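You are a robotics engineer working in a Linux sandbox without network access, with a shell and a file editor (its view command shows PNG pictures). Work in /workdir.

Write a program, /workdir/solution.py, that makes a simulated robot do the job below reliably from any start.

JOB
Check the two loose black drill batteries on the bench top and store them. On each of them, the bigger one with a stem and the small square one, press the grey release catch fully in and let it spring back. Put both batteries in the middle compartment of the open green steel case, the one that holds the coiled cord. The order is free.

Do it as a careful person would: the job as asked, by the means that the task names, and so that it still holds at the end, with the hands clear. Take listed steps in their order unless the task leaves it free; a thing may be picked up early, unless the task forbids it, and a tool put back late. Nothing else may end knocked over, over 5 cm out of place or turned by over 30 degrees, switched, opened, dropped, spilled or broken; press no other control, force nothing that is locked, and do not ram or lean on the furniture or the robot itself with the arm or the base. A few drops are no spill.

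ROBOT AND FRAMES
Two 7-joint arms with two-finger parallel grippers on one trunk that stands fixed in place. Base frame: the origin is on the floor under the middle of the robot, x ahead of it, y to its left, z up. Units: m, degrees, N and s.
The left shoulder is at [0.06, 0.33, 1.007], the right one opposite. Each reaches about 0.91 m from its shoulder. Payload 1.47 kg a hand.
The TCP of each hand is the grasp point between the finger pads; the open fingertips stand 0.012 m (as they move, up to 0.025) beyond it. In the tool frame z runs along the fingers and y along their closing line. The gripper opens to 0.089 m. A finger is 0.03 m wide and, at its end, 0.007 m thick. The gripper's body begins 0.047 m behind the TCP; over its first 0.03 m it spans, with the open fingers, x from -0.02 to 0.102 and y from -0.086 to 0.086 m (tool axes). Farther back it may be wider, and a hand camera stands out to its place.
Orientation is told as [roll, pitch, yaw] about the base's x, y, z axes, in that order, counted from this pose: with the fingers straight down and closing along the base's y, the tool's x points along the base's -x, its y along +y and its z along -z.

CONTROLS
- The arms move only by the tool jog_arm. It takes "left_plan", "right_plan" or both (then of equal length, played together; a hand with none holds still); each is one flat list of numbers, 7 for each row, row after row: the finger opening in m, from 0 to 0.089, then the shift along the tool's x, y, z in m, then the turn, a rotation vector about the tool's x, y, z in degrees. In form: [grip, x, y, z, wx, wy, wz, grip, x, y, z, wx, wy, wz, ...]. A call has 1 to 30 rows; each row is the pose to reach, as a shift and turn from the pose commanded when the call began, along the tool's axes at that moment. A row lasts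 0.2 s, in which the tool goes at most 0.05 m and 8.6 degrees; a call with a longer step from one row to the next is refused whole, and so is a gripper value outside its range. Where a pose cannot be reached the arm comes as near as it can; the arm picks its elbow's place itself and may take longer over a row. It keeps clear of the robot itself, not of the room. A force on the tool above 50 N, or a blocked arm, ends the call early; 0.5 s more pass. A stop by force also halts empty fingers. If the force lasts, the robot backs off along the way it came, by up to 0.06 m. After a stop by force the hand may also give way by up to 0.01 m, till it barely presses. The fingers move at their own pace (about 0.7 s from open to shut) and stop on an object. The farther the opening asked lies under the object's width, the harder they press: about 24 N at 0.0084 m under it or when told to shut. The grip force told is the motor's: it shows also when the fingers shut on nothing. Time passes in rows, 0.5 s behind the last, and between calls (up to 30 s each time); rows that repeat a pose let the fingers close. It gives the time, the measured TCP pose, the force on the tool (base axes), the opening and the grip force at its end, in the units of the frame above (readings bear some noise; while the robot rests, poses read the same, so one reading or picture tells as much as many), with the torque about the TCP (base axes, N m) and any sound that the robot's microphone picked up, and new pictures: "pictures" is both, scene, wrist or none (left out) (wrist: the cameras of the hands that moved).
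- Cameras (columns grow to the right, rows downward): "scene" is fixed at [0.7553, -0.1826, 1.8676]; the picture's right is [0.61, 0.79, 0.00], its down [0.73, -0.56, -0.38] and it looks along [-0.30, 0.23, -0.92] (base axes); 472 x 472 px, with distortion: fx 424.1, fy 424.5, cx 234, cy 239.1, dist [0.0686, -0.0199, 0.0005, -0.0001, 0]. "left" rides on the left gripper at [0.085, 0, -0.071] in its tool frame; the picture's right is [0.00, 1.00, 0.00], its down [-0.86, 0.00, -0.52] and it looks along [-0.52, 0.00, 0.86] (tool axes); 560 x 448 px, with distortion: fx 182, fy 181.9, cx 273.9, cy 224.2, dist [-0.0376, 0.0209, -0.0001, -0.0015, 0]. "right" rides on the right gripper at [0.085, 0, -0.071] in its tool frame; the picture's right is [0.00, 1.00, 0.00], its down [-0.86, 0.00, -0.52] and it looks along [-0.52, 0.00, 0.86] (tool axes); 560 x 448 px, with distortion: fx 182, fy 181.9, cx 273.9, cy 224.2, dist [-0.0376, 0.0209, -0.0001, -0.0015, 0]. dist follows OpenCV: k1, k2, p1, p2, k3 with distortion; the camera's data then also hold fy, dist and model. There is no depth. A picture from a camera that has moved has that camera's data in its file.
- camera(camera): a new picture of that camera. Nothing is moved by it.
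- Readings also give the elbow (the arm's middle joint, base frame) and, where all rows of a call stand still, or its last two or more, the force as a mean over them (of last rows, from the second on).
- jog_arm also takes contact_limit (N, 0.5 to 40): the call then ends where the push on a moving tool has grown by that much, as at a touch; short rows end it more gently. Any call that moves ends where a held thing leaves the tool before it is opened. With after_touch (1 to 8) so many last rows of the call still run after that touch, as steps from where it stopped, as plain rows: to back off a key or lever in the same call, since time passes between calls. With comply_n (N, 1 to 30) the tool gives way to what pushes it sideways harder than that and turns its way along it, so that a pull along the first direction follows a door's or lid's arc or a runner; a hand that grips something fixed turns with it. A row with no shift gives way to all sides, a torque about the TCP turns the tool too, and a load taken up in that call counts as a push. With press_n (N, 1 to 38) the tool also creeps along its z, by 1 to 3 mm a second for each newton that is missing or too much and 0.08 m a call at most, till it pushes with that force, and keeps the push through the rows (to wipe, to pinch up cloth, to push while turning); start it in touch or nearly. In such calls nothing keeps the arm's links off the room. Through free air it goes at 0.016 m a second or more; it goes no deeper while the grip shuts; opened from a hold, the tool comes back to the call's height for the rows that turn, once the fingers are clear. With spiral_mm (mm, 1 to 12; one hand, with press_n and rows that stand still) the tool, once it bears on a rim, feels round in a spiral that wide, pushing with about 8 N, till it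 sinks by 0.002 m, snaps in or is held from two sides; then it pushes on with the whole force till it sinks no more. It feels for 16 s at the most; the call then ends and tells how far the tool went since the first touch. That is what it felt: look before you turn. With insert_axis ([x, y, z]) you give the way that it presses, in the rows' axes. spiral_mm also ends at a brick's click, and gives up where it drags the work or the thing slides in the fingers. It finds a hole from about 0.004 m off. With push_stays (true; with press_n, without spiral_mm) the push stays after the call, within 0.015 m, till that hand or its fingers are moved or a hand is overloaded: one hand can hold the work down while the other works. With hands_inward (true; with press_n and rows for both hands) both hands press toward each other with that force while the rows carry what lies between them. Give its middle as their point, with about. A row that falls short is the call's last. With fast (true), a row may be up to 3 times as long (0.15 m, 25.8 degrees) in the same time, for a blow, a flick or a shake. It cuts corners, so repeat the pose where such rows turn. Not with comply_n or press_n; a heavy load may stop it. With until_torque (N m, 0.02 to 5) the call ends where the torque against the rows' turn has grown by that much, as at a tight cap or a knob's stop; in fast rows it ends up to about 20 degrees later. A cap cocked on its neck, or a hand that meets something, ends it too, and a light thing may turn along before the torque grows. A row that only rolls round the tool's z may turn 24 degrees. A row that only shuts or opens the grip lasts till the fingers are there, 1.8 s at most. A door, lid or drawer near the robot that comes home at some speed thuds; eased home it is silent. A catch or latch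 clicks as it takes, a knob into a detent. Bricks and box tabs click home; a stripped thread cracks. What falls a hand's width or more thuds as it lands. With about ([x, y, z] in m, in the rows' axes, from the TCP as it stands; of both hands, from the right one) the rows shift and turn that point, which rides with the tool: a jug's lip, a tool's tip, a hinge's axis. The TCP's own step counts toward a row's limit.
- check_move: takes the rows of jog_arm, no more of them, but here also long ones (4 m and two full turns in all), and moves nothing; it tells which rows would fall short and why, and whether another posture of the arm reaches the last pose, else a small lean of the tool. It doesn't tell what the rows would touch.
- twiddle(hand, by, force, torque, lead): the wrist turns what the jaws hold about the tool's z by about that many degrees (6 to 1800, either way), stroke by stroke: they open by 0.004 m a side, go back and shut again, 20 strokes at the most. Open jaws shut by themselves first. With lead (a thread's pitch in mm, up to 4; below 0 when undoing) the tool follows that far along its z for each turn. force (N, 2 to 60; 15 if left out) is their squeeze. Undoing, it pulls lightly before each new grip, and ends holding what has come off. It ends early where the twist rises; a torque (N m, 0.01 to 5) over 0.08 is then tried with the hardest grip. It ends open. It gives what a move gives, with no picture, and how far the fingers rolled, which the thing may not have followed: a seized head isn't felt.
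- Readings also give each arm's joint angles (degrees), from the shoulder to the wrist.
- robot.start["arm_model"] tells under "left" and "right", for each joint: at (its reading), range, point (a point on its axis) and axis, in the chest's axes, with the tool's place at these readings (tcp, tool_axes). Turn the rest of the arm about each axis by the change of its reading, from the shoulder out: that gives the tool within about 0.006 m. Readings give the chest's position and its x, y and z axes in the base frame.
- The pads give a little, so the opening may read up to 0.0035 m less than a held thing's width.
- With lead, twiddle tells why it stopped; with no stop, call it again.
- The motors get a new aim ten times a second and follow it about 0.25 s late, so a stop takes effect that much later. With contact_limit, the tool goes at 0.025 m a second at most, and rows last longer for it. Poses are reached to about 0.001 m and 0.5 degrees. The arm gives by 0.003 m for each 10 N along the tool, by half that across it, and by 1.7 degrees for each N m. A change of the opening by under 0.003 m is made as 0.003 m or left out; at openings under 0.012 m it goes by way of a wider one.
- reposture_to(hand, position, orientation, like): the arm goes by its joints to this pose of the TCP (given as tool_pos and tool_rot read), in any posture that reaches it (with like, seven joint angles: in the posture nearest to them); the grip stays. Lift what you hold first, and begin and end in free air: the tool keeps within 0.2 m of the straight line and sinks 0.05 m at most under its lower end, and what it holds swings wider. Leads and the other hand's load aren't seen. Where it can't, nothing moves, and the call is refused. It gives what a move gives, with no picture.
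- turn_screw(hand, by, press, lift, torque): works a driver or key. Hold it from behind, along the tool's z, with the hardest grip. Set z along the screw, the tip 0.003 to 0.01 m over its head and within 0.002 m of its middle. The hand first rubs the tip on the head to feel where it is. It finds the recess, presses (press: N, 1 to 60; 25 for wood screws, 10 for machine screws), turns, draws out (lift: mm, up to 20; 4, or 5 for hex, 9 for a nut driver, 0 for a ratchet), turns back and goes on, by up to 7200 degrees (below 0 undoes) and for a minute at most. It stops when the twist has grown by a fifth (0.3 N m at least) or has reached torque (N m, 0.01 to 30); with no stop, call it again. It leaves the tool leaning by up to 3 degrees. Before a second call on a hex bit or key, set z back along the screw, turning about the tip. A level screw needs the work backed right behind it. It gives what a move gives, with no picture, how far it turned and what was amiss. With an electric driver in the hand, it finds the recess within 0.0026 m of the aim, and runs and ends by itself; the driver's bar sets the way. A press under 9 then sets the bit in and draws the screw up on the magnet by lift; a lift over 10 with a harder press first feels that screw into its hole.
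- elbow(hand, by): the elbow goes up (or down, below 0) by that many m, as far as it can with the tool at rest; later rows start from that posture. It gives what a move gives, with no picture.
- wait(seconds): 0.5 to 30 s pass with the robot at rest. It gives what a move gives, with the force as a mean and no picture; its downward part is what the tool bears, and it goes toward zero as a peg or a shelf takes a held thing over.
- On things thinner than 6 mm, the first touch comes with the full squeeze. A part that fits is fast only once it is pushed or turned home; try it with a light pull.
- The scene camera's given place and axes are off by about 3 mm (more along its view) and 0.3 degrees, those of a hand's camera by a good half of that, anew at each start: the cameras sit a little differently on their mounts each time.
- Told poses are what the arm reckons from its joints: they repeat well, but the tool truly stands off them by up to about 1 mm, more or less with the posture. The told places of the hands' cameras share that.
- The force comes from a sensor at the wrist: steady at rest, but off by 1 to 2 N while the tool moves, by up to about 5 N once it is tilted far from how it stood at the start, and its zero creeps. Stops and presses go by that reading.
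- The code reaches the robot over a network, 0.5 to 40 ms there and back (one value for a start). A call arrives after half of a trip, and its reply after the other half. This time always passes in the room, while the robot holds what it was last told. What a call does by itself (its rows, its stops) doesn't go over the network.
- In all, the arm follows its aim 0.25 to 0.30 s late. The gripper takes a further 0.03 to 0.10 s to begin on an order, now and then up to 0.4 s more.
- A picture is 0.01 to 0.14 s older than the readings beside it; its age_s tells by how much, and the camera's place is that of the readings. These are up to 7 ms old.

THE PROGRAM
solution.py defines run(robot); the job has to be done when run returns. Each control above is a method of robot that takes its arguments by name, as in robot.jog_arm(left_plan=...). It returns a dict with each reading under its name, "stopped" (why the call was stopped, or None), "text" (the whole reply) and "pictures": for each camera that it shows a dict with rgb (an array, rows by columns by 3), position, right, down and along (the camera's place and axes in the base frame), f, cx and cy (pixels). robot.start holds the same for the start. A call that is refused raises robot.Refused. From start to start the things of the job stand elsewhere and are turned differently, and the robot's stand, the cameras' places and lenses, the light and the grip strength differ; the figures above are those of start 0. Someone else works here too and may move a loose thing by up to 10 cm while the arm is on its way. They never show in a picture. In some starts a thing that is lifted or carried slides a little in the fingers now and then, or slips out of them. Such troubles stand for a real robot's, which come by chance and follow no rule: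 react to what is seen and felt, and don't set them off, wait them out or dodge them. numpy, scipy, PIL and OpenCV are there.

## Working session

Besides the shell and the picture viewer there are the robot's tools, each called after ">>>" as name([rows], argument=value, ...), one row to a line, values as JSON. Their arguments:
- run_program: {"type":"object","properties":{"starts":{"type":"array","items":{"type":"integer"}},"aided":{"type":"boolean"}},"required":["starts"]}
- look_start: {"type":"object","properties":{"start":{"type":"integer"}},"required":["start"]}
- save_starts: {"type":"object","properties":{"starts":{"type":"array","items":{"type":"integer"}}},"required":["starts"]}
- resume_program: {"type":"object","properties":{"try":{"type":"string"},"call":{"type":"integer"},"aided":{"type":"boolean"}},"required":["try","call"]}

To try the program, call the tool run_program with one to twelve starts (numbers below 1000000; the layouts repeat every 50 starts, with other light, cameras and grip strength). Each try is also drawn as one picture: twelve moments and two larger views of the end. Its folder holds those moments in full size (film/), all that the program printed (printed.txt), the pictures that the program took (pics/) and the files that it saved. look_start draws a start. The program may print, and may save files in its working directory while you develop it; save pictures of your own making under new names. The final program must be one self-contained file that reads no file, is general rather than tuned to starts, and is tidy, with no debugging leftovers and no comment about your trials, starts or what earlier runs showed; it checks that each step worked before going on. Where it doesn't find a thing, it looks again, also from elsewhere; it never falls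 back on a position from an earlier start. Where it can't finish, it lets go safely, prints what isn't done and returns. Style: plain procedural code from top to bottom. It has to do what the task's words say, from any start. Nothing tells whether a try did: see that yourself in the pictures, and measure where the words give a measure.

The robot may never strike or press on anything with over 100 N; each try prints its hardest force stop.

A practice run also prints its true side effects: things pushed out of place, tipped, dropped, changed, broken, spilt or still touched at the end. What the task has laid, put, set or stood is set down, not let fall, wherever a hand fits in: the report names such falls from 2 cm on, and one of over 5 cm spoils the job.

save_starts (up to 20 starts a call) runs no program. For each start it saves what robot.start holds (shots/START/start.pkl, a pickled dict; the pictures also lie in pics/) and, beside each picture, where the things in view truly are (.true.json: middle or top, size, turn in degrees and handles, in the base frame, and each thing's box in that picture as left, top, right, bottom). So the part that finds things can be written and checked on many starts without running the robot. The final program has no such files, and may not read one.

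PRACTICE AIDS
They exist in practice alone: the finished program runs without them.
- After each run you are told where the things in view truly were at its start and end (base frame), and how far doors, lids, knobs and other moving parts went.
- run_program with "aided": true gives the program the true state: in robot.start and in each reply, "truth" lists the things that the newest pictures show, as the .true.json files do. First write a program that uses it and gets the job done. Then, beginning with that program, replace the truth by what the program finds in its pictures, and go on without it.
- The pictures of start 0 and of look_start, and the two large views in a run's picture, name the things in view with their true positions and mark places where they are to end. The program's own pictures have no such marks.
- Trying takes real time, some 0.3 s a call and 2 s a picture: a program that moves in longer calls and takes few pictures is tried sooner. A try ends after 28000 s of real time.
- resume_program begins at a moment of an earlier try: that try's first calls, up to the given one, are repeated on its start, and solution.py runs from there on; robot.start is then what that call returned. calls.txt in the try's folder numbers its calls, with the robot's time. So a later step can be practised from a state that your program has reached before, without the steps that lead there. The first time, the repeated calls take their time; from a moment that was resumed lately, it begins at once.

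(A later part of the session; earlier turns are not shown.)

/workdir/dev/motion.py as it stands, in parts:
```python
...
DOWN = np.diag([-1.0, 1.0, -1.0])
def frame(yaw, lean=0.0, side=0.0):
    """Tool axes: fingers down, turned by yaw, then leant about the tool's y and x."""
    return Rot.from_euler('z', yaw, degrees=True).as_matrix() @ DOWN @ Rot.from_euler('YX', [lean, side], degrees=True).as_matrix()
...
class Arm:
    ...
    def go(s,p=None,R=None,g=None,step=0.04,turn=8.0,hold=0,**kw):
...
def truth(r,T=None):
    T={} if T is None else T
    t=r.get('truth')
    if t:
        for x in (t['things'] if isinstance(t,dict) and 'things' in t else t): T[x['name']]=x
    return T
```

View /workdir/pics/a.png

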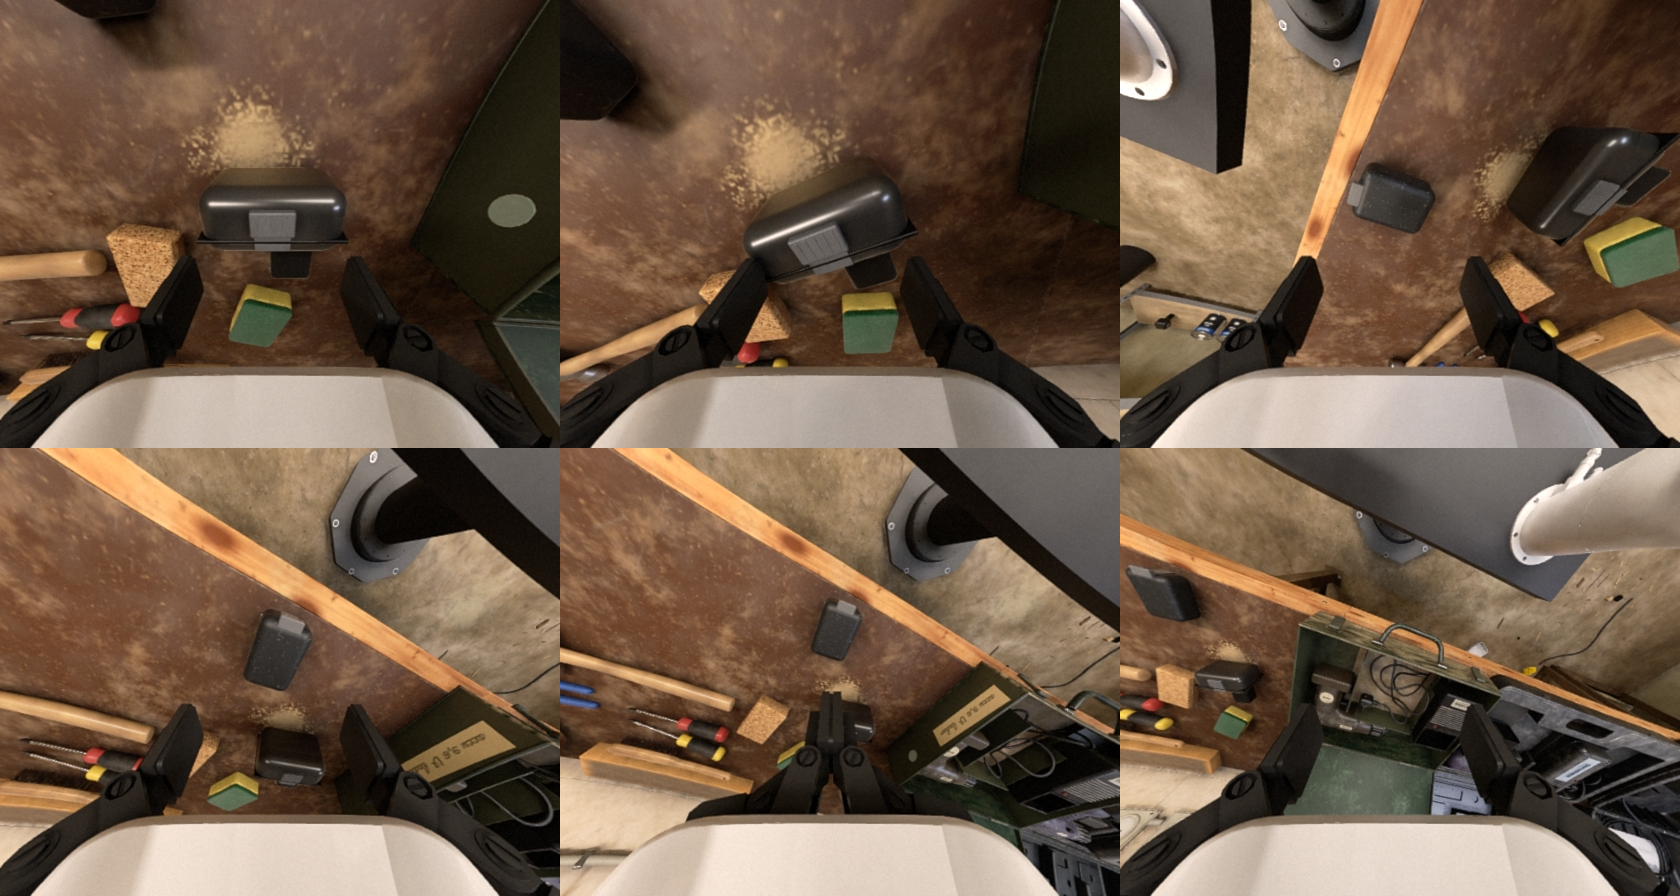

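```bash
cd /workdir; cat > dev/kin.py <<'E'
import numpy as np
from scipy.spatial.transform import Rotation as Rot
import cv2
def rotation(v): return cv2.Rodrigues(np.asarray(v,float))[0]
def rotvec(R): return Rot.from_matrix(R).as_rotvec()
def make_model(start,hand):
    m=start['arm_model'][hand]; C=np.array(start['chest axes']).T; o=np.array(start['chest position'])
    ax=np.array(m['axis'])@C.T; ax/=np.linalg.norm(ax,axis=1)[:,None]
    return dict(at=np.radians(m['at']),range=np.radians(m['range']),point=np.array(m['point'])@C.T+o,axis=ax,tcp=C@m['tcp']+o,axes=Rot.from_matrix(C@np.array(m['tool_axes']).T).as_matrix())
def forward(m,q):
    R=np.eye(3);t=np.zeros(3);P=[];A=[]
    for p,a,d in zip(m['point'],m['axis'],q-m['at']):
        P.append(R@p+t);A.append(R@a)
        S=rotation(a*d); t=R@(p-S@p)+t; R=R@S
    return R@m['tcp']+t,R@m['axes'],np.array(P),np.array(A)
def inverse(m,p,R,q=None,it=40):
    sh=m['point'][0]; az=np.arctan2(p[1]-sh[1],p[0]-sh[0])
    if q is None:
        q=np.array([az*np.sign(m['axis'][0][2]),0.2,0,1.3,0,1.1,0])
        _,Q,_,A=forward(m,q)
        q[6]=np.arctan2(np.cross(Q[:,0],R[:,0])@A[6],Q[:,0]@R[:,0])
    q=q.copy()
    for i in range(it):
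        t,Q,P,A=forward(m,q)
        e=np.r_[p-t,0.3*rotvec(R@Q.T),-0.05*q[2]]
        J=np.vstack([np.cross(A,t-P).T,0.3*A.T,0.05*np.eye(7)[2]])
        if np.abs(e[:6]).max()<2e-4: return q
        d=np.linalg.solve(J.T@J+2e-4*np.eye(7),J.T@e)
        q=np.clip(q+d*min(1,0.5/np.abs(d).max()),m['range'][:,0],m['range'][:,1])
    return None
E
cat > dev/t1.py <<'E'
import sys; sys.path.insert(0,'dev')
from kin import *; from motion import *
st=pickle.load(open('shots/0/start.pkl','rb'))
np.set_printoptions(precision=3,suppress=True)
for h in ['right','left']:
    m=make_model(st,h)
    print(forward(m,np.zeros(7))[:3:2])
    for name,p in [('stem',[.757,-.06,.915]),('stem',[.757,-.16,.915]),('stem',[.707,-.11,.915]),('stemhi',[.707,-.11,1.0]),('stem',[.607,-.26,.915]),('bay',[.617,.305,.9]),('bay',[.617,.205,1.0]),('bay',[.517,.205,1.0]),('bay',[.467,.105,1.0]),('sq',[.39,-.2,.9])]:
        p=np.array(p)
        az=np.arctan2(*(p-m['point'][0])[[1,0]])
        for tilt in range(0,60,3):
            R=rotation(np.radians(tilt)*np.array([np.sin(az),-np.cos(az),0]))@frame(np.degrees(az)+180)
            q=inverse(m,p,R)
            if q is not None: print(h,name,p,'tilt',tilt,np.degrees(q).round(), forward(m,q)[2][3]); break
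        else: print(h,name,p,'no')
m=make_model(st,'right')
for yaw in [90,-90]:
  for lean in range(-50,51,10):
    q=inverse(m,np.array([.757,-.06,.915]),frame(yaw,lean)); print(yaw,lean,None if q is None else np.degrees(q).round())
E
python3 dev/t1.py
```

```text
(array([-0.041, -0.33 ,  1.889]), array([[ 0.06 , -0.33 ,  1.007],
       [ 0.06 , -0.33 ,  1.007],
       [ 0.06 , -0.33 ,  1.3  ],
       [ 0.113, -0.33 ,  1.3  ],
       [ 0.035, -0.33 ,  1.642],
       [ 0.035, -0.33 ,  1.642],
       [-0.041, -0.33 ,  1.739]]))
right stem [ 0.757 -0.06   0.915] tilt 9 [21. 67.  0. 24.  0. 80.  0.] [ 0.331 -0.225  1.073]
right stem [ 0.757 -0.16   0.915] tilt 3 [14. 61.  0. 33.  0. 83.  0.] [ 0.333 -0.263  1.104]
right stem [ 0.707 -0.11   0.915] tilt 0 [19. 49.  0. 53.  0. 78.  0.] [ 0.303 -0.248  1.158]
right stemhi [ 0.707 -0.11   1.   ] tilt 3 [19. 48.  0. 43.  0. 87.  0.] [ 0.298 -0.249  1.166]
right stem [ 0.607 -0.26   0.915] tilt 0 [  7.  18.   0. 102.   0.  59.   0.] [ 0.2   -0.312  1.269]
right bay [0.617 0.305 0.9  ] tilt 36 [49. 65.  0. 42. -0. 37.  0.] [ 0.25  -0.114  1.082]
right bay [0.617 0.205 1.   ] tilt 21 [44. 54.  0. 38.  0. 67.  0.] [ 0.253 -0.144  1.136]
right bay [0.517 0.205 1.   ] tilt 6 [50. 52.  0. 36.  0. 86.  0.] [ 0.231 -0.13   1.146]
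right bay [0.467 0.105 1.   ] tilt 0 [47. 24.  0. 79.  0. 76.  0.] [ 0.175 -0.207  1.252]
right sq [ 0.39 -0.2   0.9 ] tilt 0 [ 22. -17.   0. 146.   0.  51.   0.] [ 0.026 -0.343  1.302]
(array([-0.041,  0.33 ,  1.889]), array([[ 0.06 ,  0.33 ,  1.007],
       [ 0.06 ,  0.33 ,  1.007],
       [ 0.06 ,  0.33 ,  1.3  ],
       [ 0.112,  0.33 ,  1.3  ],
       [ 0.035,  0.33 ,  1.642],
       [ 0.035,  0.33 ,  1.642],
       [-0.041,  0.33 ,  1.739]]))
left stem [ 0.757 -0.06   0.915] tilt 21 [29. 68.  0. 27.  0. 64. -0.] [0.314 0.188 1.069]
left stem [ 0.757 -0.16   0.915] tilt 36 [35. 71.  0. 28.  0. 44. -0.] [0.301 0.161 1.05 ]
left stem [ 0.707 -0.11   0.915] tilt 18 [34. 62.  0. 36.  0. 64. -0.] [0.294 0.171 1.098]
left stemhi [ 0.707 -0.11   1.   ] tilt 24 [34. 53.  0. 41.  0. 62. -0.] [0.279 0.181 1.142]
left stem [ 0.607 -0.26   0.915] tilt 24 [47. 62.  0. 39.  0. 55. -0.] [0.253 0.122 1.098]
left bay [0.617 0.305 0.9  ] tilt 0 [  3.  20.  -0. 102.   0.  58.  -0.] [0.21  0.323 1.264]
left bay [0.617 0.205 1.   ] tilt 0 [13. 19. -0. 87.  0. 74. -0.] [0.201 0.298 1.267]
left bay [0.517 0.205 1.   ] tilt 0 [ 15.  -0.  -0. 112.   0.  68.  -0.] [0.109 0.317 1.3  ]
left bay [0.467 0.105 1.   ] tilt 0 [ 29.  -2.  -0. 114.   0.  68.  -0.] [0.097 0.31  1.302]
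left sq [ 0.39 -0.2   0.9 ] tilt 0 [58. 33.  0. 82.  0. 65. -0.] [0.168 0.156 1.222]
90 -50 [ 8. 59.  0. 49. 53. 73. 81.]
90 -40 [10. 60.  0. 43. 41. 73. 89.]
90 -30 [12. 65.  0. 31. 30. 79. 98.]
90 -20 None
90 -10 None
90 0 None
90 10 None
90 20 None
90 30 None
90 40 None
90 50 None
-90 -50 None
-90 -40 None
-90 -30 None
-90 -20 None
-90 -10 None
-90 0 None
-90 10 None
-90 20 None
-90 30 [ 12.  65.   0.  31.  30.  79. -82.]
-90 40 [ 10.  60.   0.  44.  41.  73. -91.]
-90 50 [  8.  59.   0.  49.  53.  73. -99.]
```

```bash
cd /workdir; cat >> dev/motion.py <<'E'
def rpy(R): return Rot.from_matrix(R@DOWN).as_euler('xyz',degrees=True)
def reposture(A,p,R):
    m=make_model(A.robot.start,A.hand)
    q=inverse(m,np.array(p),R)
    A.r=A.robot.reposture_to(hand=A.hand,position=[float(x) for x in p],orientation=[float(x) for x in rpy(R)],like=[float(x) for x in np.degrees(q)])
    A.p,A.R=np.array(p,float),R
    print('rep',np.degrees(q).round(),A.r[A.hand+'_joint angles'],A.r['stopped'],A.r['time'])
E
cat dev/kin.py dev/motion.py > solution.py; cat >> solution.py <<'E'
def run(robot):
    T=truth(robot.start)
    A=Arm(robot,'right'); L=Arm(robot,'left')
    L.go([0.3,0.45,1.25])
    shots=[]
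    def shot(name):
        r=robot.camera(camera='right'); truth(r,T); shots.append((name,r['pictures']['right'],dict(T),A.r['text']))
        print(name,A.r['right_joint angles'],A.r['right_elbow'])
    c=np.array(T['stem battery']['centre'])
    reposture(A,[c[0],c[1],1.1],frame(180))
    print(A.r['text'])
    for yaw in [180,90,270]:
        R=frame(yaw)
        if yaw==270: A.go(R=frame(180))
        A.go([c[0],c[1],1.0],R)
        A.go(np.array([c[0],c[1],0.96])-0.085*R[:,0]); shot('stemtop%d'%yaw)
        A.go(np.array([c[0],c[1],0.955])+0.02*R[:,0]); shot('stem%d'%yaw)
        A.go([c[0],c[1],1.0])
    A.go(R=frame(180))
    b=T['square battery']; c=np.array(b['centre'])
    A.go([c[0],c[1],1.0])
    for yaw in [180,90,270]:
        R=frame(yaw+b['yaw'])
        if yaw==270: A.go(R=frame(180))
        A.go([c[0],c[1],0.99],R)
        A.go(np.array([c[0],c[1],0.93])-0.085*R[:,0]); shot('sqtop%d'%yaw)
        A.go(np.array([c[0],c[1],0.925])+0.01*R[:,0]); shot('sq%d'%yaw)
        A.go([c[0],c[1],0.99])
    c=np.array(T['steel case middle bay']['top'])
    A.go([A.p[0],A.p[1],1.03],frame(180))
    for yaw in [180,270]:
      R=frame(yaw)
      A.go(np.array([c[0],c[1],1.03])-0.085*R[:,0],R); shot('bay%d'%yaw)
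    A.go(np.array([c[0],c[1],0.98])-0.085*R[:,0],R); shot('baylow')
    A.go(np.array([c[0],c[1],1.0]),frame(180)); shot('bayobl')
    r=robot.camera(camera='scene')
    pickle.dump(shots,open('shots.pkl','wb'))
E
python3 -c "
import json
for s in range(35):
  t={x['name']:x for x in json.load(open(f'shots/{s}/pics/000_scene.true.json'))['things']}
  if t['steel case middle bay']['top'][1]<0.11: print(s,t['square battery'])"
```

```text
3 {'name': 'square battery', 'centre': [0.489, -0.176, 0.873], 'size': [0.08, 0.056, 0.046], 'yaw': 103.0, 'tilt': 0, 'foot_top_z': [0.85, 0.896], 'box': [177, 245, 231, 301]}
11 {'name': 'square battery', 'centre': [0.454, -0.224, 0.873], 'size': [0.08, 0.056, 0.046], 'yaw': 130.0, 'tilt': 0, 'foot_top_z': [0.85, 0.896], 'box': [144, 290, 184, 334]}
15 {'name': 'square battery', 'centre': [0.456, -0.447, 0.873], 'size': [0.08, 0.056, 0.046], 'yaw': -154.0, 'tilt': 0, 'foot_top_z': [0.85, 0.896], 'box': [83, 193, 115, 229]}
```

>>> run_program(starts=[15], aided=true)

```text
start 15: the program ran to its end; ended at 70 s after 52 calls; force stops 0; side effects: none; picture: runs/004_start15/film.png
truly, at the start (base frame, m): stem battery catch middle [0.58, -0.26, 0.921], turned to -0.0 degrees (shut 0.0, open 7.0); stem battery middle [0.607, -0.26, 0.886], turned -90.0 degrees; steel case middle bay top [0.467, 0.105, 0.854], turned -90.0 degrees; square battery catch middle [0.491, -0.43, 0.891], turned to -0.0 degrees (shut 0.0, open 7.0); square battery middle [0.456, -0.447, 0.873], turned -154.0 degrees; steel drill case latch middle [0.354, -0.05, 0.902], turned to 172.0 degrees (shut 0.0, open 172.0); steel case handle middle [0.329, 0.097, 0.897], turned to 28.2 degrees (shut 0.0, open 85.0); old cordless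 drill trigger middle [0.563, 0.004, 0.883], slid to -0.0 (shut 0.0, open 0.008); box charger cord middle [0.465, 0.125, 0.871]; box charger plug middle [0.546, 0.055, 0.871], turned -174.0 degrees; old cordless drill middle [0.556, 0.005, 0.883], turned 90.0 degrees; steel drill case middle [0.506, 0.1, 0.896], turned -90.0 degrees; steel drill case latch middle [0.354, 0.25, 0.902], turned to 172.0 degrees (shut 0.0, open 172.0); old cordless drill chuck middle [0.608, 0.112, 0.882], turned to 0.4 degrees (shut 0.0, open 360.0); box charger middle [0.488, 0.242, 0.903], turned -90.0 degrees; old cordless drill direction switch middle [0.64, 0.03, 0.882], slid to 0.0 (shut 0.0, open 0.012)
truly, at the end (base frame, m): stem battery catch middle [0.58, -0.26, 0.921], turned to -0.0 degrees (shut 0.0, open 7.0); stem battery middle [0.607, -0.26, 0.886], turned -90.0 degrees; steel case middle bay top [0.467, 0.105, 0.854], turned -90.0 degrees; square battery catch middle [0.491, -0.43, 0.891], turned to -0.0 degrees (shut 0.0, open 7.0); square battery middle [0.456, -0.447, 0.873], turned -154.0 degrees; tape measure middle [0.68, -0.9, 0.883], turned -70.0 degrees; hammer middle [0.68, -0.62, 0.866], turned -86.0 degrees; steel drill case latch middle [0.354, 0.25, 0.902], turned to 172.0 degrees (shut 0.0, open 172.0); compact drill trigger middle [0.577, 0.422, 0.905], slid to -0.0 (shut 0.0, open 0.008); box charger middle [0.488, 0.242, 0.903], turned -90.0 degrees; steel bar middle [0.64, -1.12, 0.856], turned -90.0 degrees; compact drill middle [0.561, 0.423, 0.905], turned 90.0 degrees
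truly, parts that move: stem battery catch turns from 0 (shut) to 7 (open) degrees: -0 at the start, -0 to -0 on the way, -0 at the end; square battery catch turns from 0 (shut) to 7 (open) degrees: -0 at the start, -0 to -0 on the way, -0 at the end; steel drill case latch turns from 0 (shut) to 172 (open) degrees: 172 at the start, 172 to 172 on the way, 172 at the end; steel case handle turns from 0 (shut) to 85 (open) degrees: 28.2 at the start, 28.2 to 28.2 on the way, 28.2 at the end; old cordless drill trigger slides from 0 (shut) to 8 (open) mm: -0 at the start, -0 to -0 on the way, -0 at the end; steel drill case latch turns from 0 (shut) to 172 (open) degrees: 172 at the start, 172 to 172 on the way, 172 at the end; old cordless drill chuck turns from 0 (shut) to 360 (open) degrees: 0.4 at the start, 0.4 to 0.4 on the way, 0.4 at the end; old cordless drill direction switch slides from 0 (shut) to 12 (open) mm: 0 at the start, 0 to 0 on the way, 0 at the end
_force: [0.3, -0.6, -0.4]
left_wrist_torque: [0.08, 0.05, 0.0]
left_width: 0.089
left_finger_force: 0.1
left_joint angles: [52.0, -43.8, -32.6, 92.3, -26.6, 123.7, -168.2]
left_elbow: [-0.0229, 0.4822, 1.249]
right_tool_pos: [0.3717, -0.7445, 1.077]
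right_tool_rot: [0.7, 0.2, 81.7]
right_wrist_force: [0.0, 0.0, 0.1]
right_wrist_torque: [0.01, 0.0, -0.01]
right_width: 0.089
right_finger_force: 0.1
right_joint angles: [-72.1, 9.0, 21.6, 88.5, -3.9, 83.5, 47.9]
right_elbow: [0.1068, -0.4139, 1.289]
right joints allow a turn about the tool's z of: [130.0, -260.0]
chest position: [-0.0, 0.0, 1.0071]
chest axes: [[1.0, 0.0, 0.0], [0.0, 1.0, 0.0], [0.0, 0.0, 1.0]]
bay270 [-72.1, 9.0, 21.6, 88.5, -3.9, 83.5, 47.9] [0.1068, -0.4139, 1.289]
OFF 0.7722017158748096 171.61158831805187 time: 66.6
left_tool_pos: [0.3, 0.4502, 1.2497]
left_tool_rot: [0.0, 0.0, 0.0]
left_wrist_force: [0.4, -0.4, -0.3]
left_wrist_torque: [0.06, 0.06, 0.01]
left_width: 0.089
left_finger_force: 0.1
left_joint angles: [52.0, -43.8, -32.6, 92.3, -26.6, 123.6, -168.2]
left_elbow: [-0.0229, 0.4822, 1.249]
right_tool_pos: [0.3716, -0.7448, 1.0277]
right_tool_rot: [0.7, 0.2, 81.6]
right_wrist_force: [0.0, 0.1, 0.5]
right_wrist_torque: [-0.02, 0.0, 0.0]
right_width: 0.089
right_finger_force: 0.0
right_joint angles: [-71.7, 8.7, 20.6, 97.0, -3.8, 75.3, 48.0]
right_elbow: [0.107, -0.4122, 1.2891]
right joints allow a turn about the tool's z of: [130.0, -260.0]
chest position: [-0.0, 0.0001, 1.0071]
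chest axes: [[1.0, 0.0, 0.0], [0.0, 1.0, -0.0001], [0.0, 0.0001, 1.0]]
baylow [-71.7, 8.7, 20.6, 97.0, -3.8, 75.3, 48.0] [0.107, -0.4122, 1.2891]
OFF 0.9414631485087454 171.41070163902808 time: 69.7
left_tool_pos: [0.3001, 0.45, 1.2498]
left_tool_rot: [0.0, 0.0, 0.0]
left_wrist_force: [0.1, -0.5, -0.1]
left_wrist_torque: [0.08, 0.02, 0.01]
left_width: 0.089
left_finger_force: 0.0
left_joint angles: [52.0, -43.8, -32.6, 92.3, -26.6, 123.6, -168.2]
left_elbow: [-0.0229, 0.4822, 1.249]
right_tool_pos: [0.3596, -0.8291, 1.0477]
right_tool_rot: [0.4, 0.6, -8.6]
right_wrist_force: [0.1, 0.2, 0.0]
right_wrist_torque: [-0.02, 0.02, 0.0]
right_width: 0.089
right_finger_force: 0.0
right_joint angles: [-66.5, 22.6, 10.3, 74.4, -4.1, 84.1, 132.1]
right_elbow: [0.1319, -0.473, 1.258]
right joints allow a turn about the tool's z of: [40.0, -330.0]
chest position: [-0.0, 0.0, 1.0071]
chest axes: [[1.0, 0.0, 0.0], [0.0, 1.0, 0.0], [0.0, 0.0, 1.0]]
bayobl [-66.5, 22.6, 10.3, 74.4, -4.1, 84.1, 132.1] [0.1319, -0.473, 1.258]
```

```bash
cd /workdir; grep -E "^(OFF|rep|stem|sq|bay|stopped|right hand)" runs/004_start15/printed.txt | cut -c1-260 | head -40
python3 -c "
import pickle
from PIL import Image
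W=Image.new('RGB',(560*3,448*3))
S=pickle.load(open('runs/004_start15/shots.pkl','rb'))
for i,k in enumerate([0,1,2,3,5,6,7,8,9]):
    W.paste(Image.fromarray(S[k][1]['rgb']),(560*(i%3),448*(i//3)))
W.save('pics/a.png')
"
```

```text
rep [ 7. 16. -0. 75. -0. 89.  7.] [8.2, 16.3, -1.3, 74.3, 0.4, 89.4, 7.2] None 6.9
stemtop180 [9.1, 0.0, -0.4, 118.1, 0.0, 61.9, 8.7] [0.1119, -0.3221, 1.2999]
stem180 [7.8, 20.3, -1.0, 92.5, 0.4, 67.4, 6.8] [0.2101, -0.31, 1.264]
stemtop90 [21.1, 19.3, -6.3, 93.4, 2.3, 67.4, 104.2] [0.1981, -0.2829, 1.2659]
stem90 [13.9, 15.8, -9.9, 99.1, 3.1, 65.2, 93.0] [0.188, -0.3079, 1.2752]
stemtop270 [-6.5, 15.1, 5.6, 99.1, -1.4, 65.8, -90.5] [0.1861, -0.3391, 1.2759]
stem270 [1.0, 16.7, 9.4, 97.9, -3.0, 65.5, -78.4] [0.194, -0.319, 1.273]
sqtop180 [-15.8, 4.0, 6.3, 118.6, -0.6, 57.4, 144.7] [0.1311, -0.3441, 1.2961]
sq180 [-19.5, -9.5, 1.9, 134.4, 0.3, 54.9, 136.1] [0.0639, -0.3299, 1.305]
sqtop90 [-135.0, -79.6, 70.8, 113.0, 72.5, 103.5, 172.2] [0.2969, -0.164, 1.0769]
sq90 [-117.9, -86.2, 65.2, 127.1, 71.5, 107.0, 175.4] [0.2379, -0.0949, 1.049]
OFF 0.0007071067811865089 106.70798953614184 time: 51.2
right hand out of reach, approached as far as the arm can: row 2 (row 2: joint 7 at its end (1 is at the shoulder); short by 0.0 m and 6.0 degrees)
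OFF 0.0007211102550928417 170.71257754897655 time: 51.9
right hand out of reach, approached as far as the arm can: row 1 (row 1: joint 7 at its end (1 is at the shoulder); short by 0.0 m and 8.0 degrees)
OFF 0.11151528352783217 171.21449394058243 time: 52.7
right hand out of reach, approached as far as the arm can: row 1 (row 1: joint 7 at its end (1 is at the shoulder); short by 0.011 m and 1.0 degrees)
sqtop270 [-149.2, -109.8, 39.5, 116.3, 87.4, 143.6, 175.2] [0.3259, -0.21, 0.9461]
OFF 0.05834097655928604 171.41434411095508 time: 54.5
right hand out of reach, approached as far as the arm can: row 2 (row 2: joint 2, 7 at its end (1 is at the shoulder); short by 0.022 m and 0.0 degrees)
sq270 [-149.6, -115.8, 32.4, 120.4, 87.7, 151.4, 175.3] [0.318, -0.2111, 0.9189]
OFF 0.04981826974113014 171.4148907096681 time: 55.5
OFF 0.04968561159933533 171.61218961103629 time: 57.7
OFF 0.9503069504112869 171.41222332597383 time: 62.6
right hand out of reach, approached as far as the arm can: row 11 (row 11: the arm is stretched; short by 0.031 m and 0.0 degrees)
bay180 [-57.5, 49.0, 16.8, 26.7, -13.4, 105.7, 138.7] [0.2089, -0.5361, 1.1609]
OFF 0.7718492987623945 171.71159365520936 time: 65.6
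bay270 [-72.1, 9.0, 21.6, 88.5, -3.9, 83.5, 47.9] [0.1068, -0.4139, 1.289]
OFF 0.7722017158748096 171.61158831805187 time: 66.6
baylow [-71.7, 8.7, 20.6, 97.0, -3.8, 75.3, 48.0] [0.107, -0.4122, 1.2891]
OFF 0.9414631485087454 171.41070163902808 time: 69.7
bayobl [-66.5, 22.6, 10.3, 74.4, -4.1, 84.1, 132.1] [0.1319, -0.473, 1.258]
```

View /workdir/pics/a.png

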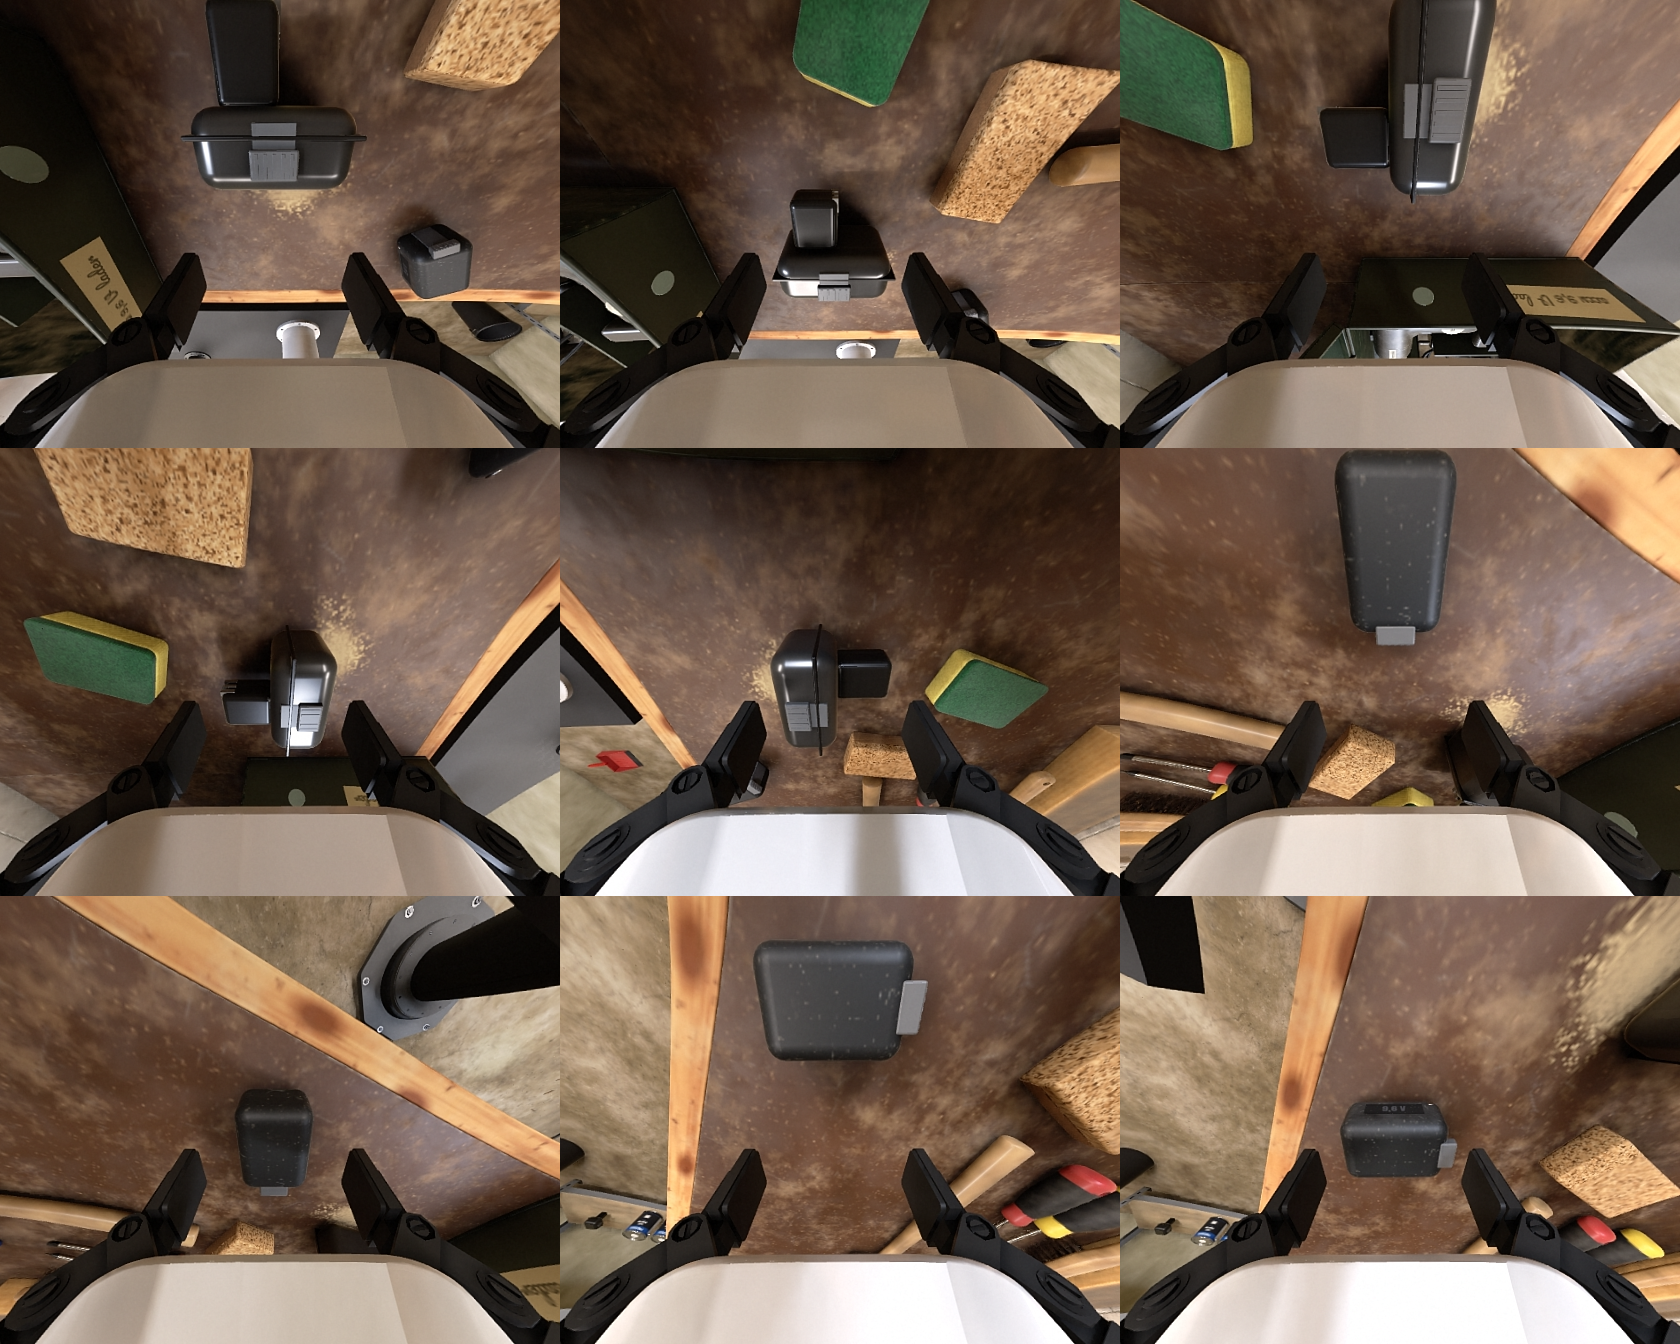

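```bash
cd /workdir; cat > dev/cam.py <<'E'
import numpy as np, cv2
def project(pic, X):
    d = np.asarray(X, float) - pic['position']
    z = np.maximum(d @ pic['along'], 1e-3)
    x, y = d @ pic['right'] / z, d @ pic['down'] / z
    k1, k2, p1, p2, k3 = pic.get('dist', np.zeros(5))
    r2 = np.minimum(x * x + y * y, 6.0)
    k = 1 + r2 * (k1 + r2 * (k2 + r2 * k3))
    u = x * k + 2 * p1 * x * y + p2 * (r2 + 2 * x * x)
    v = y * k + p1 * (r2 + 2 * y * y) + 2 * p2 * x * y
    return np.stack([pic['f'] * u + pic['cx'], pic.get('fy', pic['f']) * v + pic['cy']], -1)
def ortho(pic,o,ex,ey,w,h,res):
    """image whose columns run along ex and rows along ey, centred on o"""
    a=(np.arange(int(round(w/res)))+0.5)*res-w/2; b=(np.arange(int(round(h/res)))+0.5)*res-h/2
    X=np.asarray(o)+a[None,:,None]*np.asarray(ex)+b[:,None,None]*np.asarray(ey)
    uv=project(pic,X).astype(np.float32)
    return cv2.remap(pic['rgb'],uv[...,0],uv[...,1],cv2.INTER_CUBIC)
def grid(im,w,h,res,step=0.01,gamma=0.6):
    im=(255*(im/255.)**gamma).astype(np.uint8).copy(); o=im.copy()
    for k in range(-60,61):
        u=int(round((k*step+w/2)/res)); v=int(round((k*step+h/2)/res))
        c=(255,255,0) if k==0 else (0,255,255)
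        cv2.line(o,(u,0),(u,im.shape[0]),c,1); cv2.line(o,(0,v),(im.shape[1],v),c,1)
    return cv2.addWeighted(im,0.75,o,0.25,0)
E
cat > dev/t2.py <<'E'
import sys; sys.path.insert(0,'dev')
from cam import *; import pickle
from PIL import Image
S={s[0]:s for s in pickle.load(open('runs/004_start15/shots.pkl','rb'))}
def fr(t):
    a=np.radians(t); return np.array([np.cos(a),np.sin(a),0]),np.array([-np.sin(a),np.cos(a),0])
ims=[]
c=np.array([0.607,-0.26,0]); ex,ey=fr(0); Z=np.array([0,0,1.])
for n,z in [('stemtop180',.923),('stemtop90',.923),('stemtop180',.90)]:
    ims.append(grid(ortho(S[n][1],c+z*Z,ex,-ey,.12,.12,.0002),.12,.12,.0002))
c=np.array([0.456,-0.447,0]); ex,ey=fr(-154)
for n,z in [('sqtop180',.896),('sqtop90',.896),('sq90',.896)]:
    ims.append(grid(ortho(S[n][1],c+z*Z,ex,-ey,.12,.12,.0002),.12,.12,.0002))
Image.fromarray(np.vstack([np.hstack(ims[:3]),np.hstack(ims[3:])])).save('pics/a.png')
E
python3 dev/t2.py
```

```text
(no output)
```

View /workdir/pics/a.png

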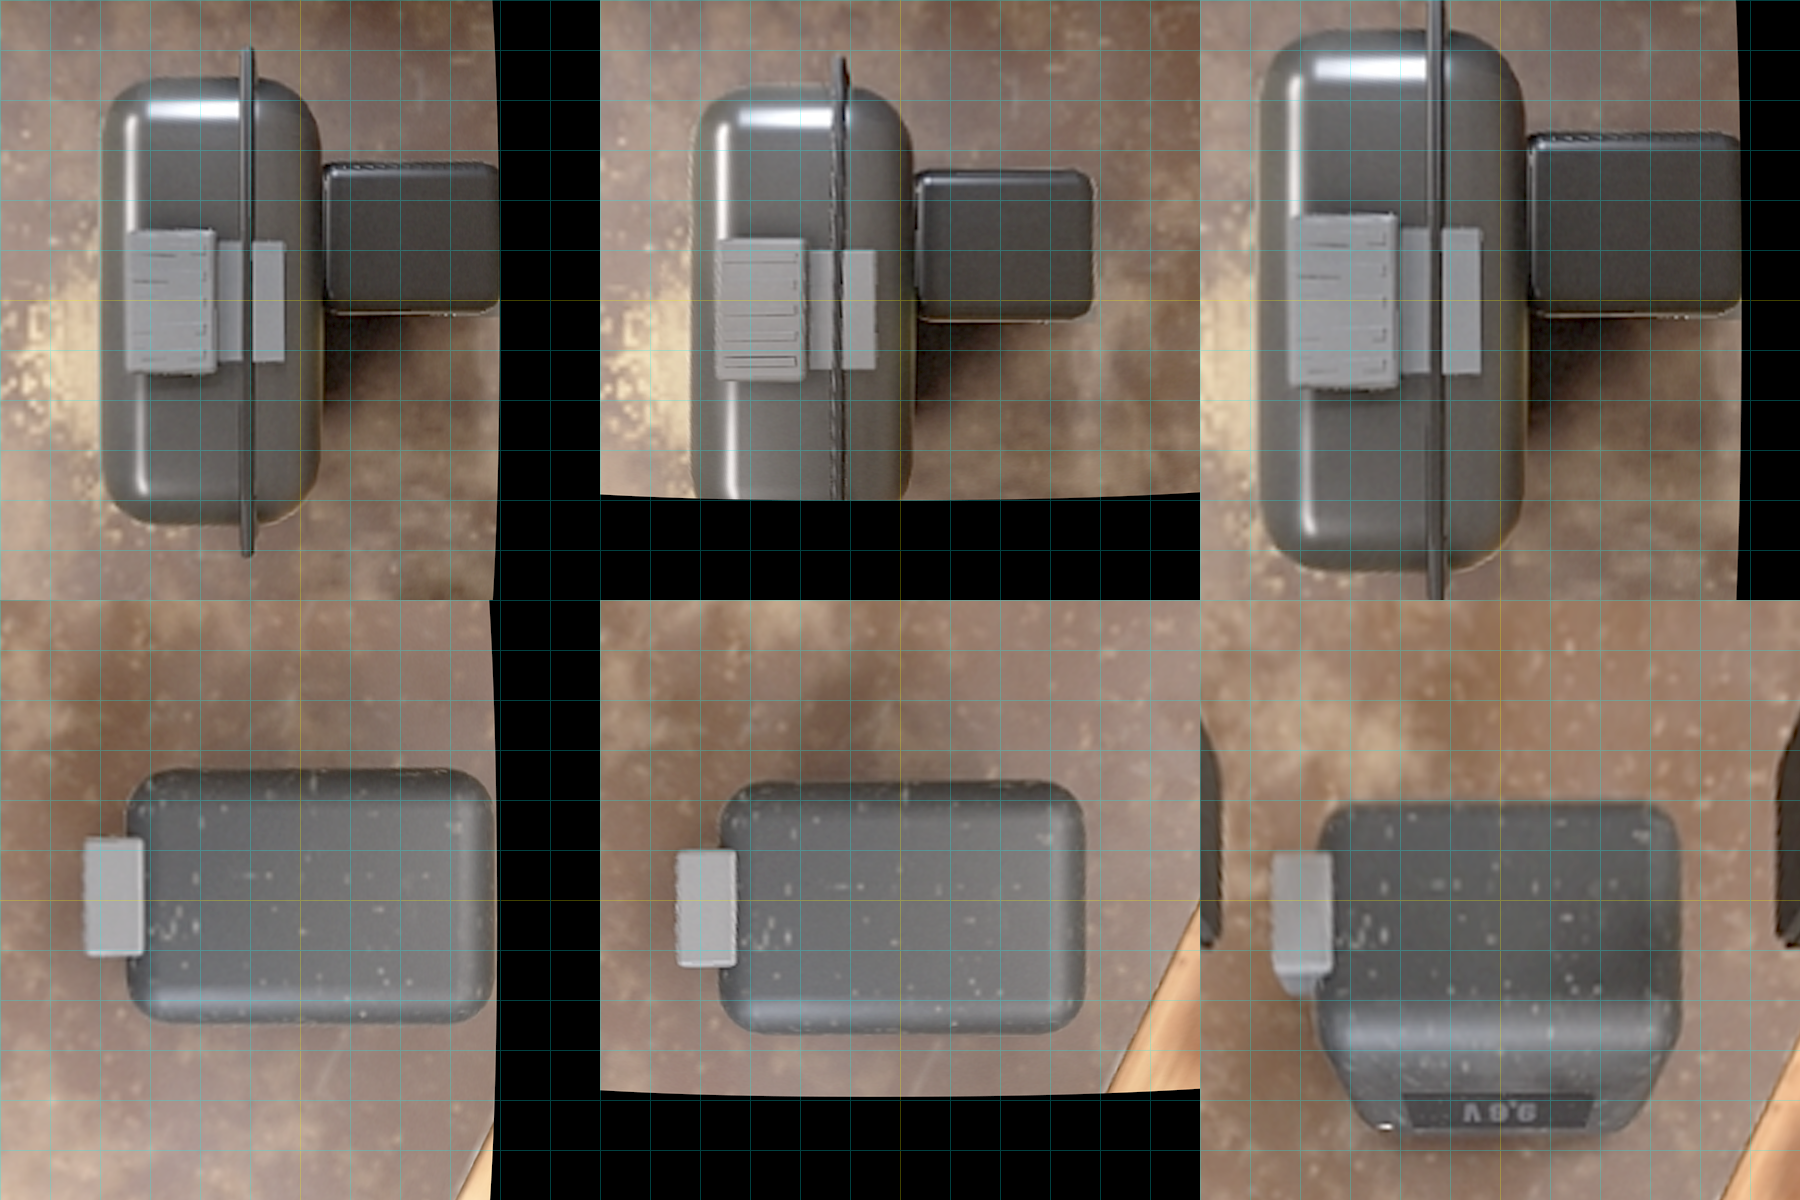

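```bash
cd /workdir; cat > dev/motion.py <<'E'
import pickle
DOWN = np.diag([-1.0, 1.0, -1.0]); UP=np.array([0,0,1.])
def turn_z(a): return rotation([0,0,np.radians(a)])
def frame(yaw, lean=0.0, side=0.0):
    return turn_z(yaw) @ DOWN @ rotation([0,np.radians(lean),0]) @ rotation([np.radians(side),0,0])
def pose(r, hand):
    return np.array(r[hand + '_tool_pos']), Rot.from_euler('xyz', r[hand + '_tool_rot'], degrees=True).as_matrix() @ DOWN
def rpy(R): return Rot.from_matrix(R@DOWN).as_euler('xyz',degrees=True)
def split(m,p,R):
    ax=np.cross(-UP,R[:,2]); s=np.linalg.norm(ax); tilt=ax/max(s,1e-9)*np.arctan2(s,-R[2,2])
    F=rotation(-tilt)@R@DOWN; yaw=np.degrees(np.arctan2(F[1,0],F[0,0]))
    d=p-m['point'][0]; az=np.degrees(np.arctan2(d[1],d[0]))
    return tilt,az+(yaw-az)%360
class Arm:
    def __init__(s, robot, hand):
        s.robot=robot; s.hand=hand; s.r=robot.start; s.g=0.089; s.m=make_model(robot.start,hand)
    @property
    def p(s): return pose(s.r,s.hand)[0]
    @property
    def R(s): return pose(s.r,s.hand)[1]
    def show(s,tag=''):
        h=s.hand; r=s.r
        print(tag,r['time'],r[h+'_tool_pos'],r[h+'_tool_rot'],'F',r[h+'_wrist_force'],'T',r[h+'_wrist_torque'],'w',r[h+'_width'],r[h+'_finger_force'],np.round(r[h+'_joint angles']),r['stopped'],[l for l in r['text'].split('\n') if not l.startswith(('left_','right_','chest','time','right joints','left joints'))])
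    def rows(s,rows,**kw):
        s.r=s.robot.jog_arm(**{s.hand+'_plan':[float(x) for r in rows for x in r]},**kw); return s.r
    def go(s,p=None,R=None,g=None,step=0.04,turn=7.0,hold=0,**kw):
        p0,R0=s.p,s.R
        p=p0 if p is None else np.array(p,float); R=R0 if R is None else R; s.g=s.g if g is None else g
        t0,y0=split(s.m,p0,R0); t1,y1=split(s.m,p,R)
        n=int(max(1,np.ceil(np.linalg.norm(p-p0)/step),np.ceil((abs(y1-y0)+np.degrees(np.linalg.norm(t1-t0)))/turn)))
        path=[(p0+(p-p0)*f,rotation(t0+(t1-t0)*f)@frame(y0+(y1-y0)*f)) for f in np.arange(1,n+1)/n]
        path+=path[-1:]*hold
        while path:
            part,path=path[:20],path[20:]
            p0,R0=s.p,s.R
            s.rows([[s.g,*(R0.T@(a-p0)),*np.degrees(rotvec(R0.T@B))] for a,B in part],**kw)
            if s.r['stopped']: return s.r
            if np.linalg.norm(s.p-part[-1][0])>0.01 or np.linalg.norm(rotvec(s.R.T@part[-1][1]))>0.06:
                s.show('SHORT'); raise RuntimeError('short')
        return s.r
    def grip(s,g):
        s.g=g; return s.rows([[g,0,0,0,0,0,0]]*2)
    def reposture(s,p,R):
        q=inverse(s.m,np.array(p),R)
        s.r=s.robot.reposture_to(hand=s.hand,position=[float(x) for x in p],orientation=[float(x) for x in rpy(R)],like=[float(x) for x in np.degrees(q)])
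def truth(r,T=None):
    T={} if T is None else T
    for x in r.get('truth') or []: T[x['name']]=x
    return T
E
cat dev/kin.py dev/motion.py > solution.py; cat >> solution.py <<'E'
def run(robot):
    T=truth(robot.start)
    A=Arm(robot,'right'); L=Arm(robot,'left')
    shots=[]
    def shot(name,A=A):
        r=robot.camera(camera=A.hand); truth(r,T); shots.append((name,r['pictures'][A.hand],dict(T),A.r['text']))
        A.show(name)
        pickle.dump(shots,open('shots.pkl','wb'))
    bay=np.array(T['steel case middle bay']['top'])
    A.reposture([.4,-.35,1.15],frame(180))
    L.reposture([bay[0]-.085,bay[1],1.1],frame(180)); shot('bay_hi',L)
    L.go([bay[0]-.085,bay[1],1.0],frame(180)); shot('bay_lo',L)
    L.go([bay[0],bay[1]-.085,1.0],frame(270)); shot('bay_270',L)
    L.go([bay[0]+.03,bay[1]+0.02,1.0],frame(270)); shot('bay_270b',L)
    L.go([bay[0]+.03,bay[1],1.0],frame(180)); shot('bay_180b',L)
    L.go([.35,.4,1.2],frame(180))
    c=np.array(T['stem battery']['centre'])
    A.go([c[0]-.027,c[1],1.0],frame(270),g=0.0); 
    A.go([c[0]-.027,c[1],0.96],frame(270),g=0.0); shot('prepress')
    A.rows([[0,0,0,0,0,0,0]]*3); A.show('rest')
    for k in range(20):
        A.rows([[0,0,0,0.001,0,0,0]]*3); A.show('p%d'%k)
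        print(truth(robot.camera(camera='right')).get('stem battery catch',{}).get('now')) if k%2 and k>7 else 0
        if A.r['right_wrist_force'][2]>22: break
    shot('pressed')
    A.go([c[0]-.027,c[1],1.0],g=0.089)
    b=T['square battery']; c=np.array(b['centre']); u=turn_z(b['yaw'])[:,0]
    yaw=(b['yaw']+90-90)%180+90+90; yaw=min([yaw,yaw-180],key=lambda y:abs(y-180))
    R=frame(yaw); p=c-0.0025*u
    A.go([p[0],p[1],1.0],R)
    A.go([p[0],p[1],0.92],R); A.go([p[0],p[1],0.92],R); shot('presq')
    A.go([p[0],p[1],0.892],R,contact_limit=4); shot('sqdown')
    for g in [0.085,0.082,0.079,0.07,0.089]:
        A.grip(g); shot('g%.3f'%g); print(T['square battery catch']['now'],T['square battery'])
    A.go([p[0],p[1],0.95],R)
E
```

```text
(no output)
```

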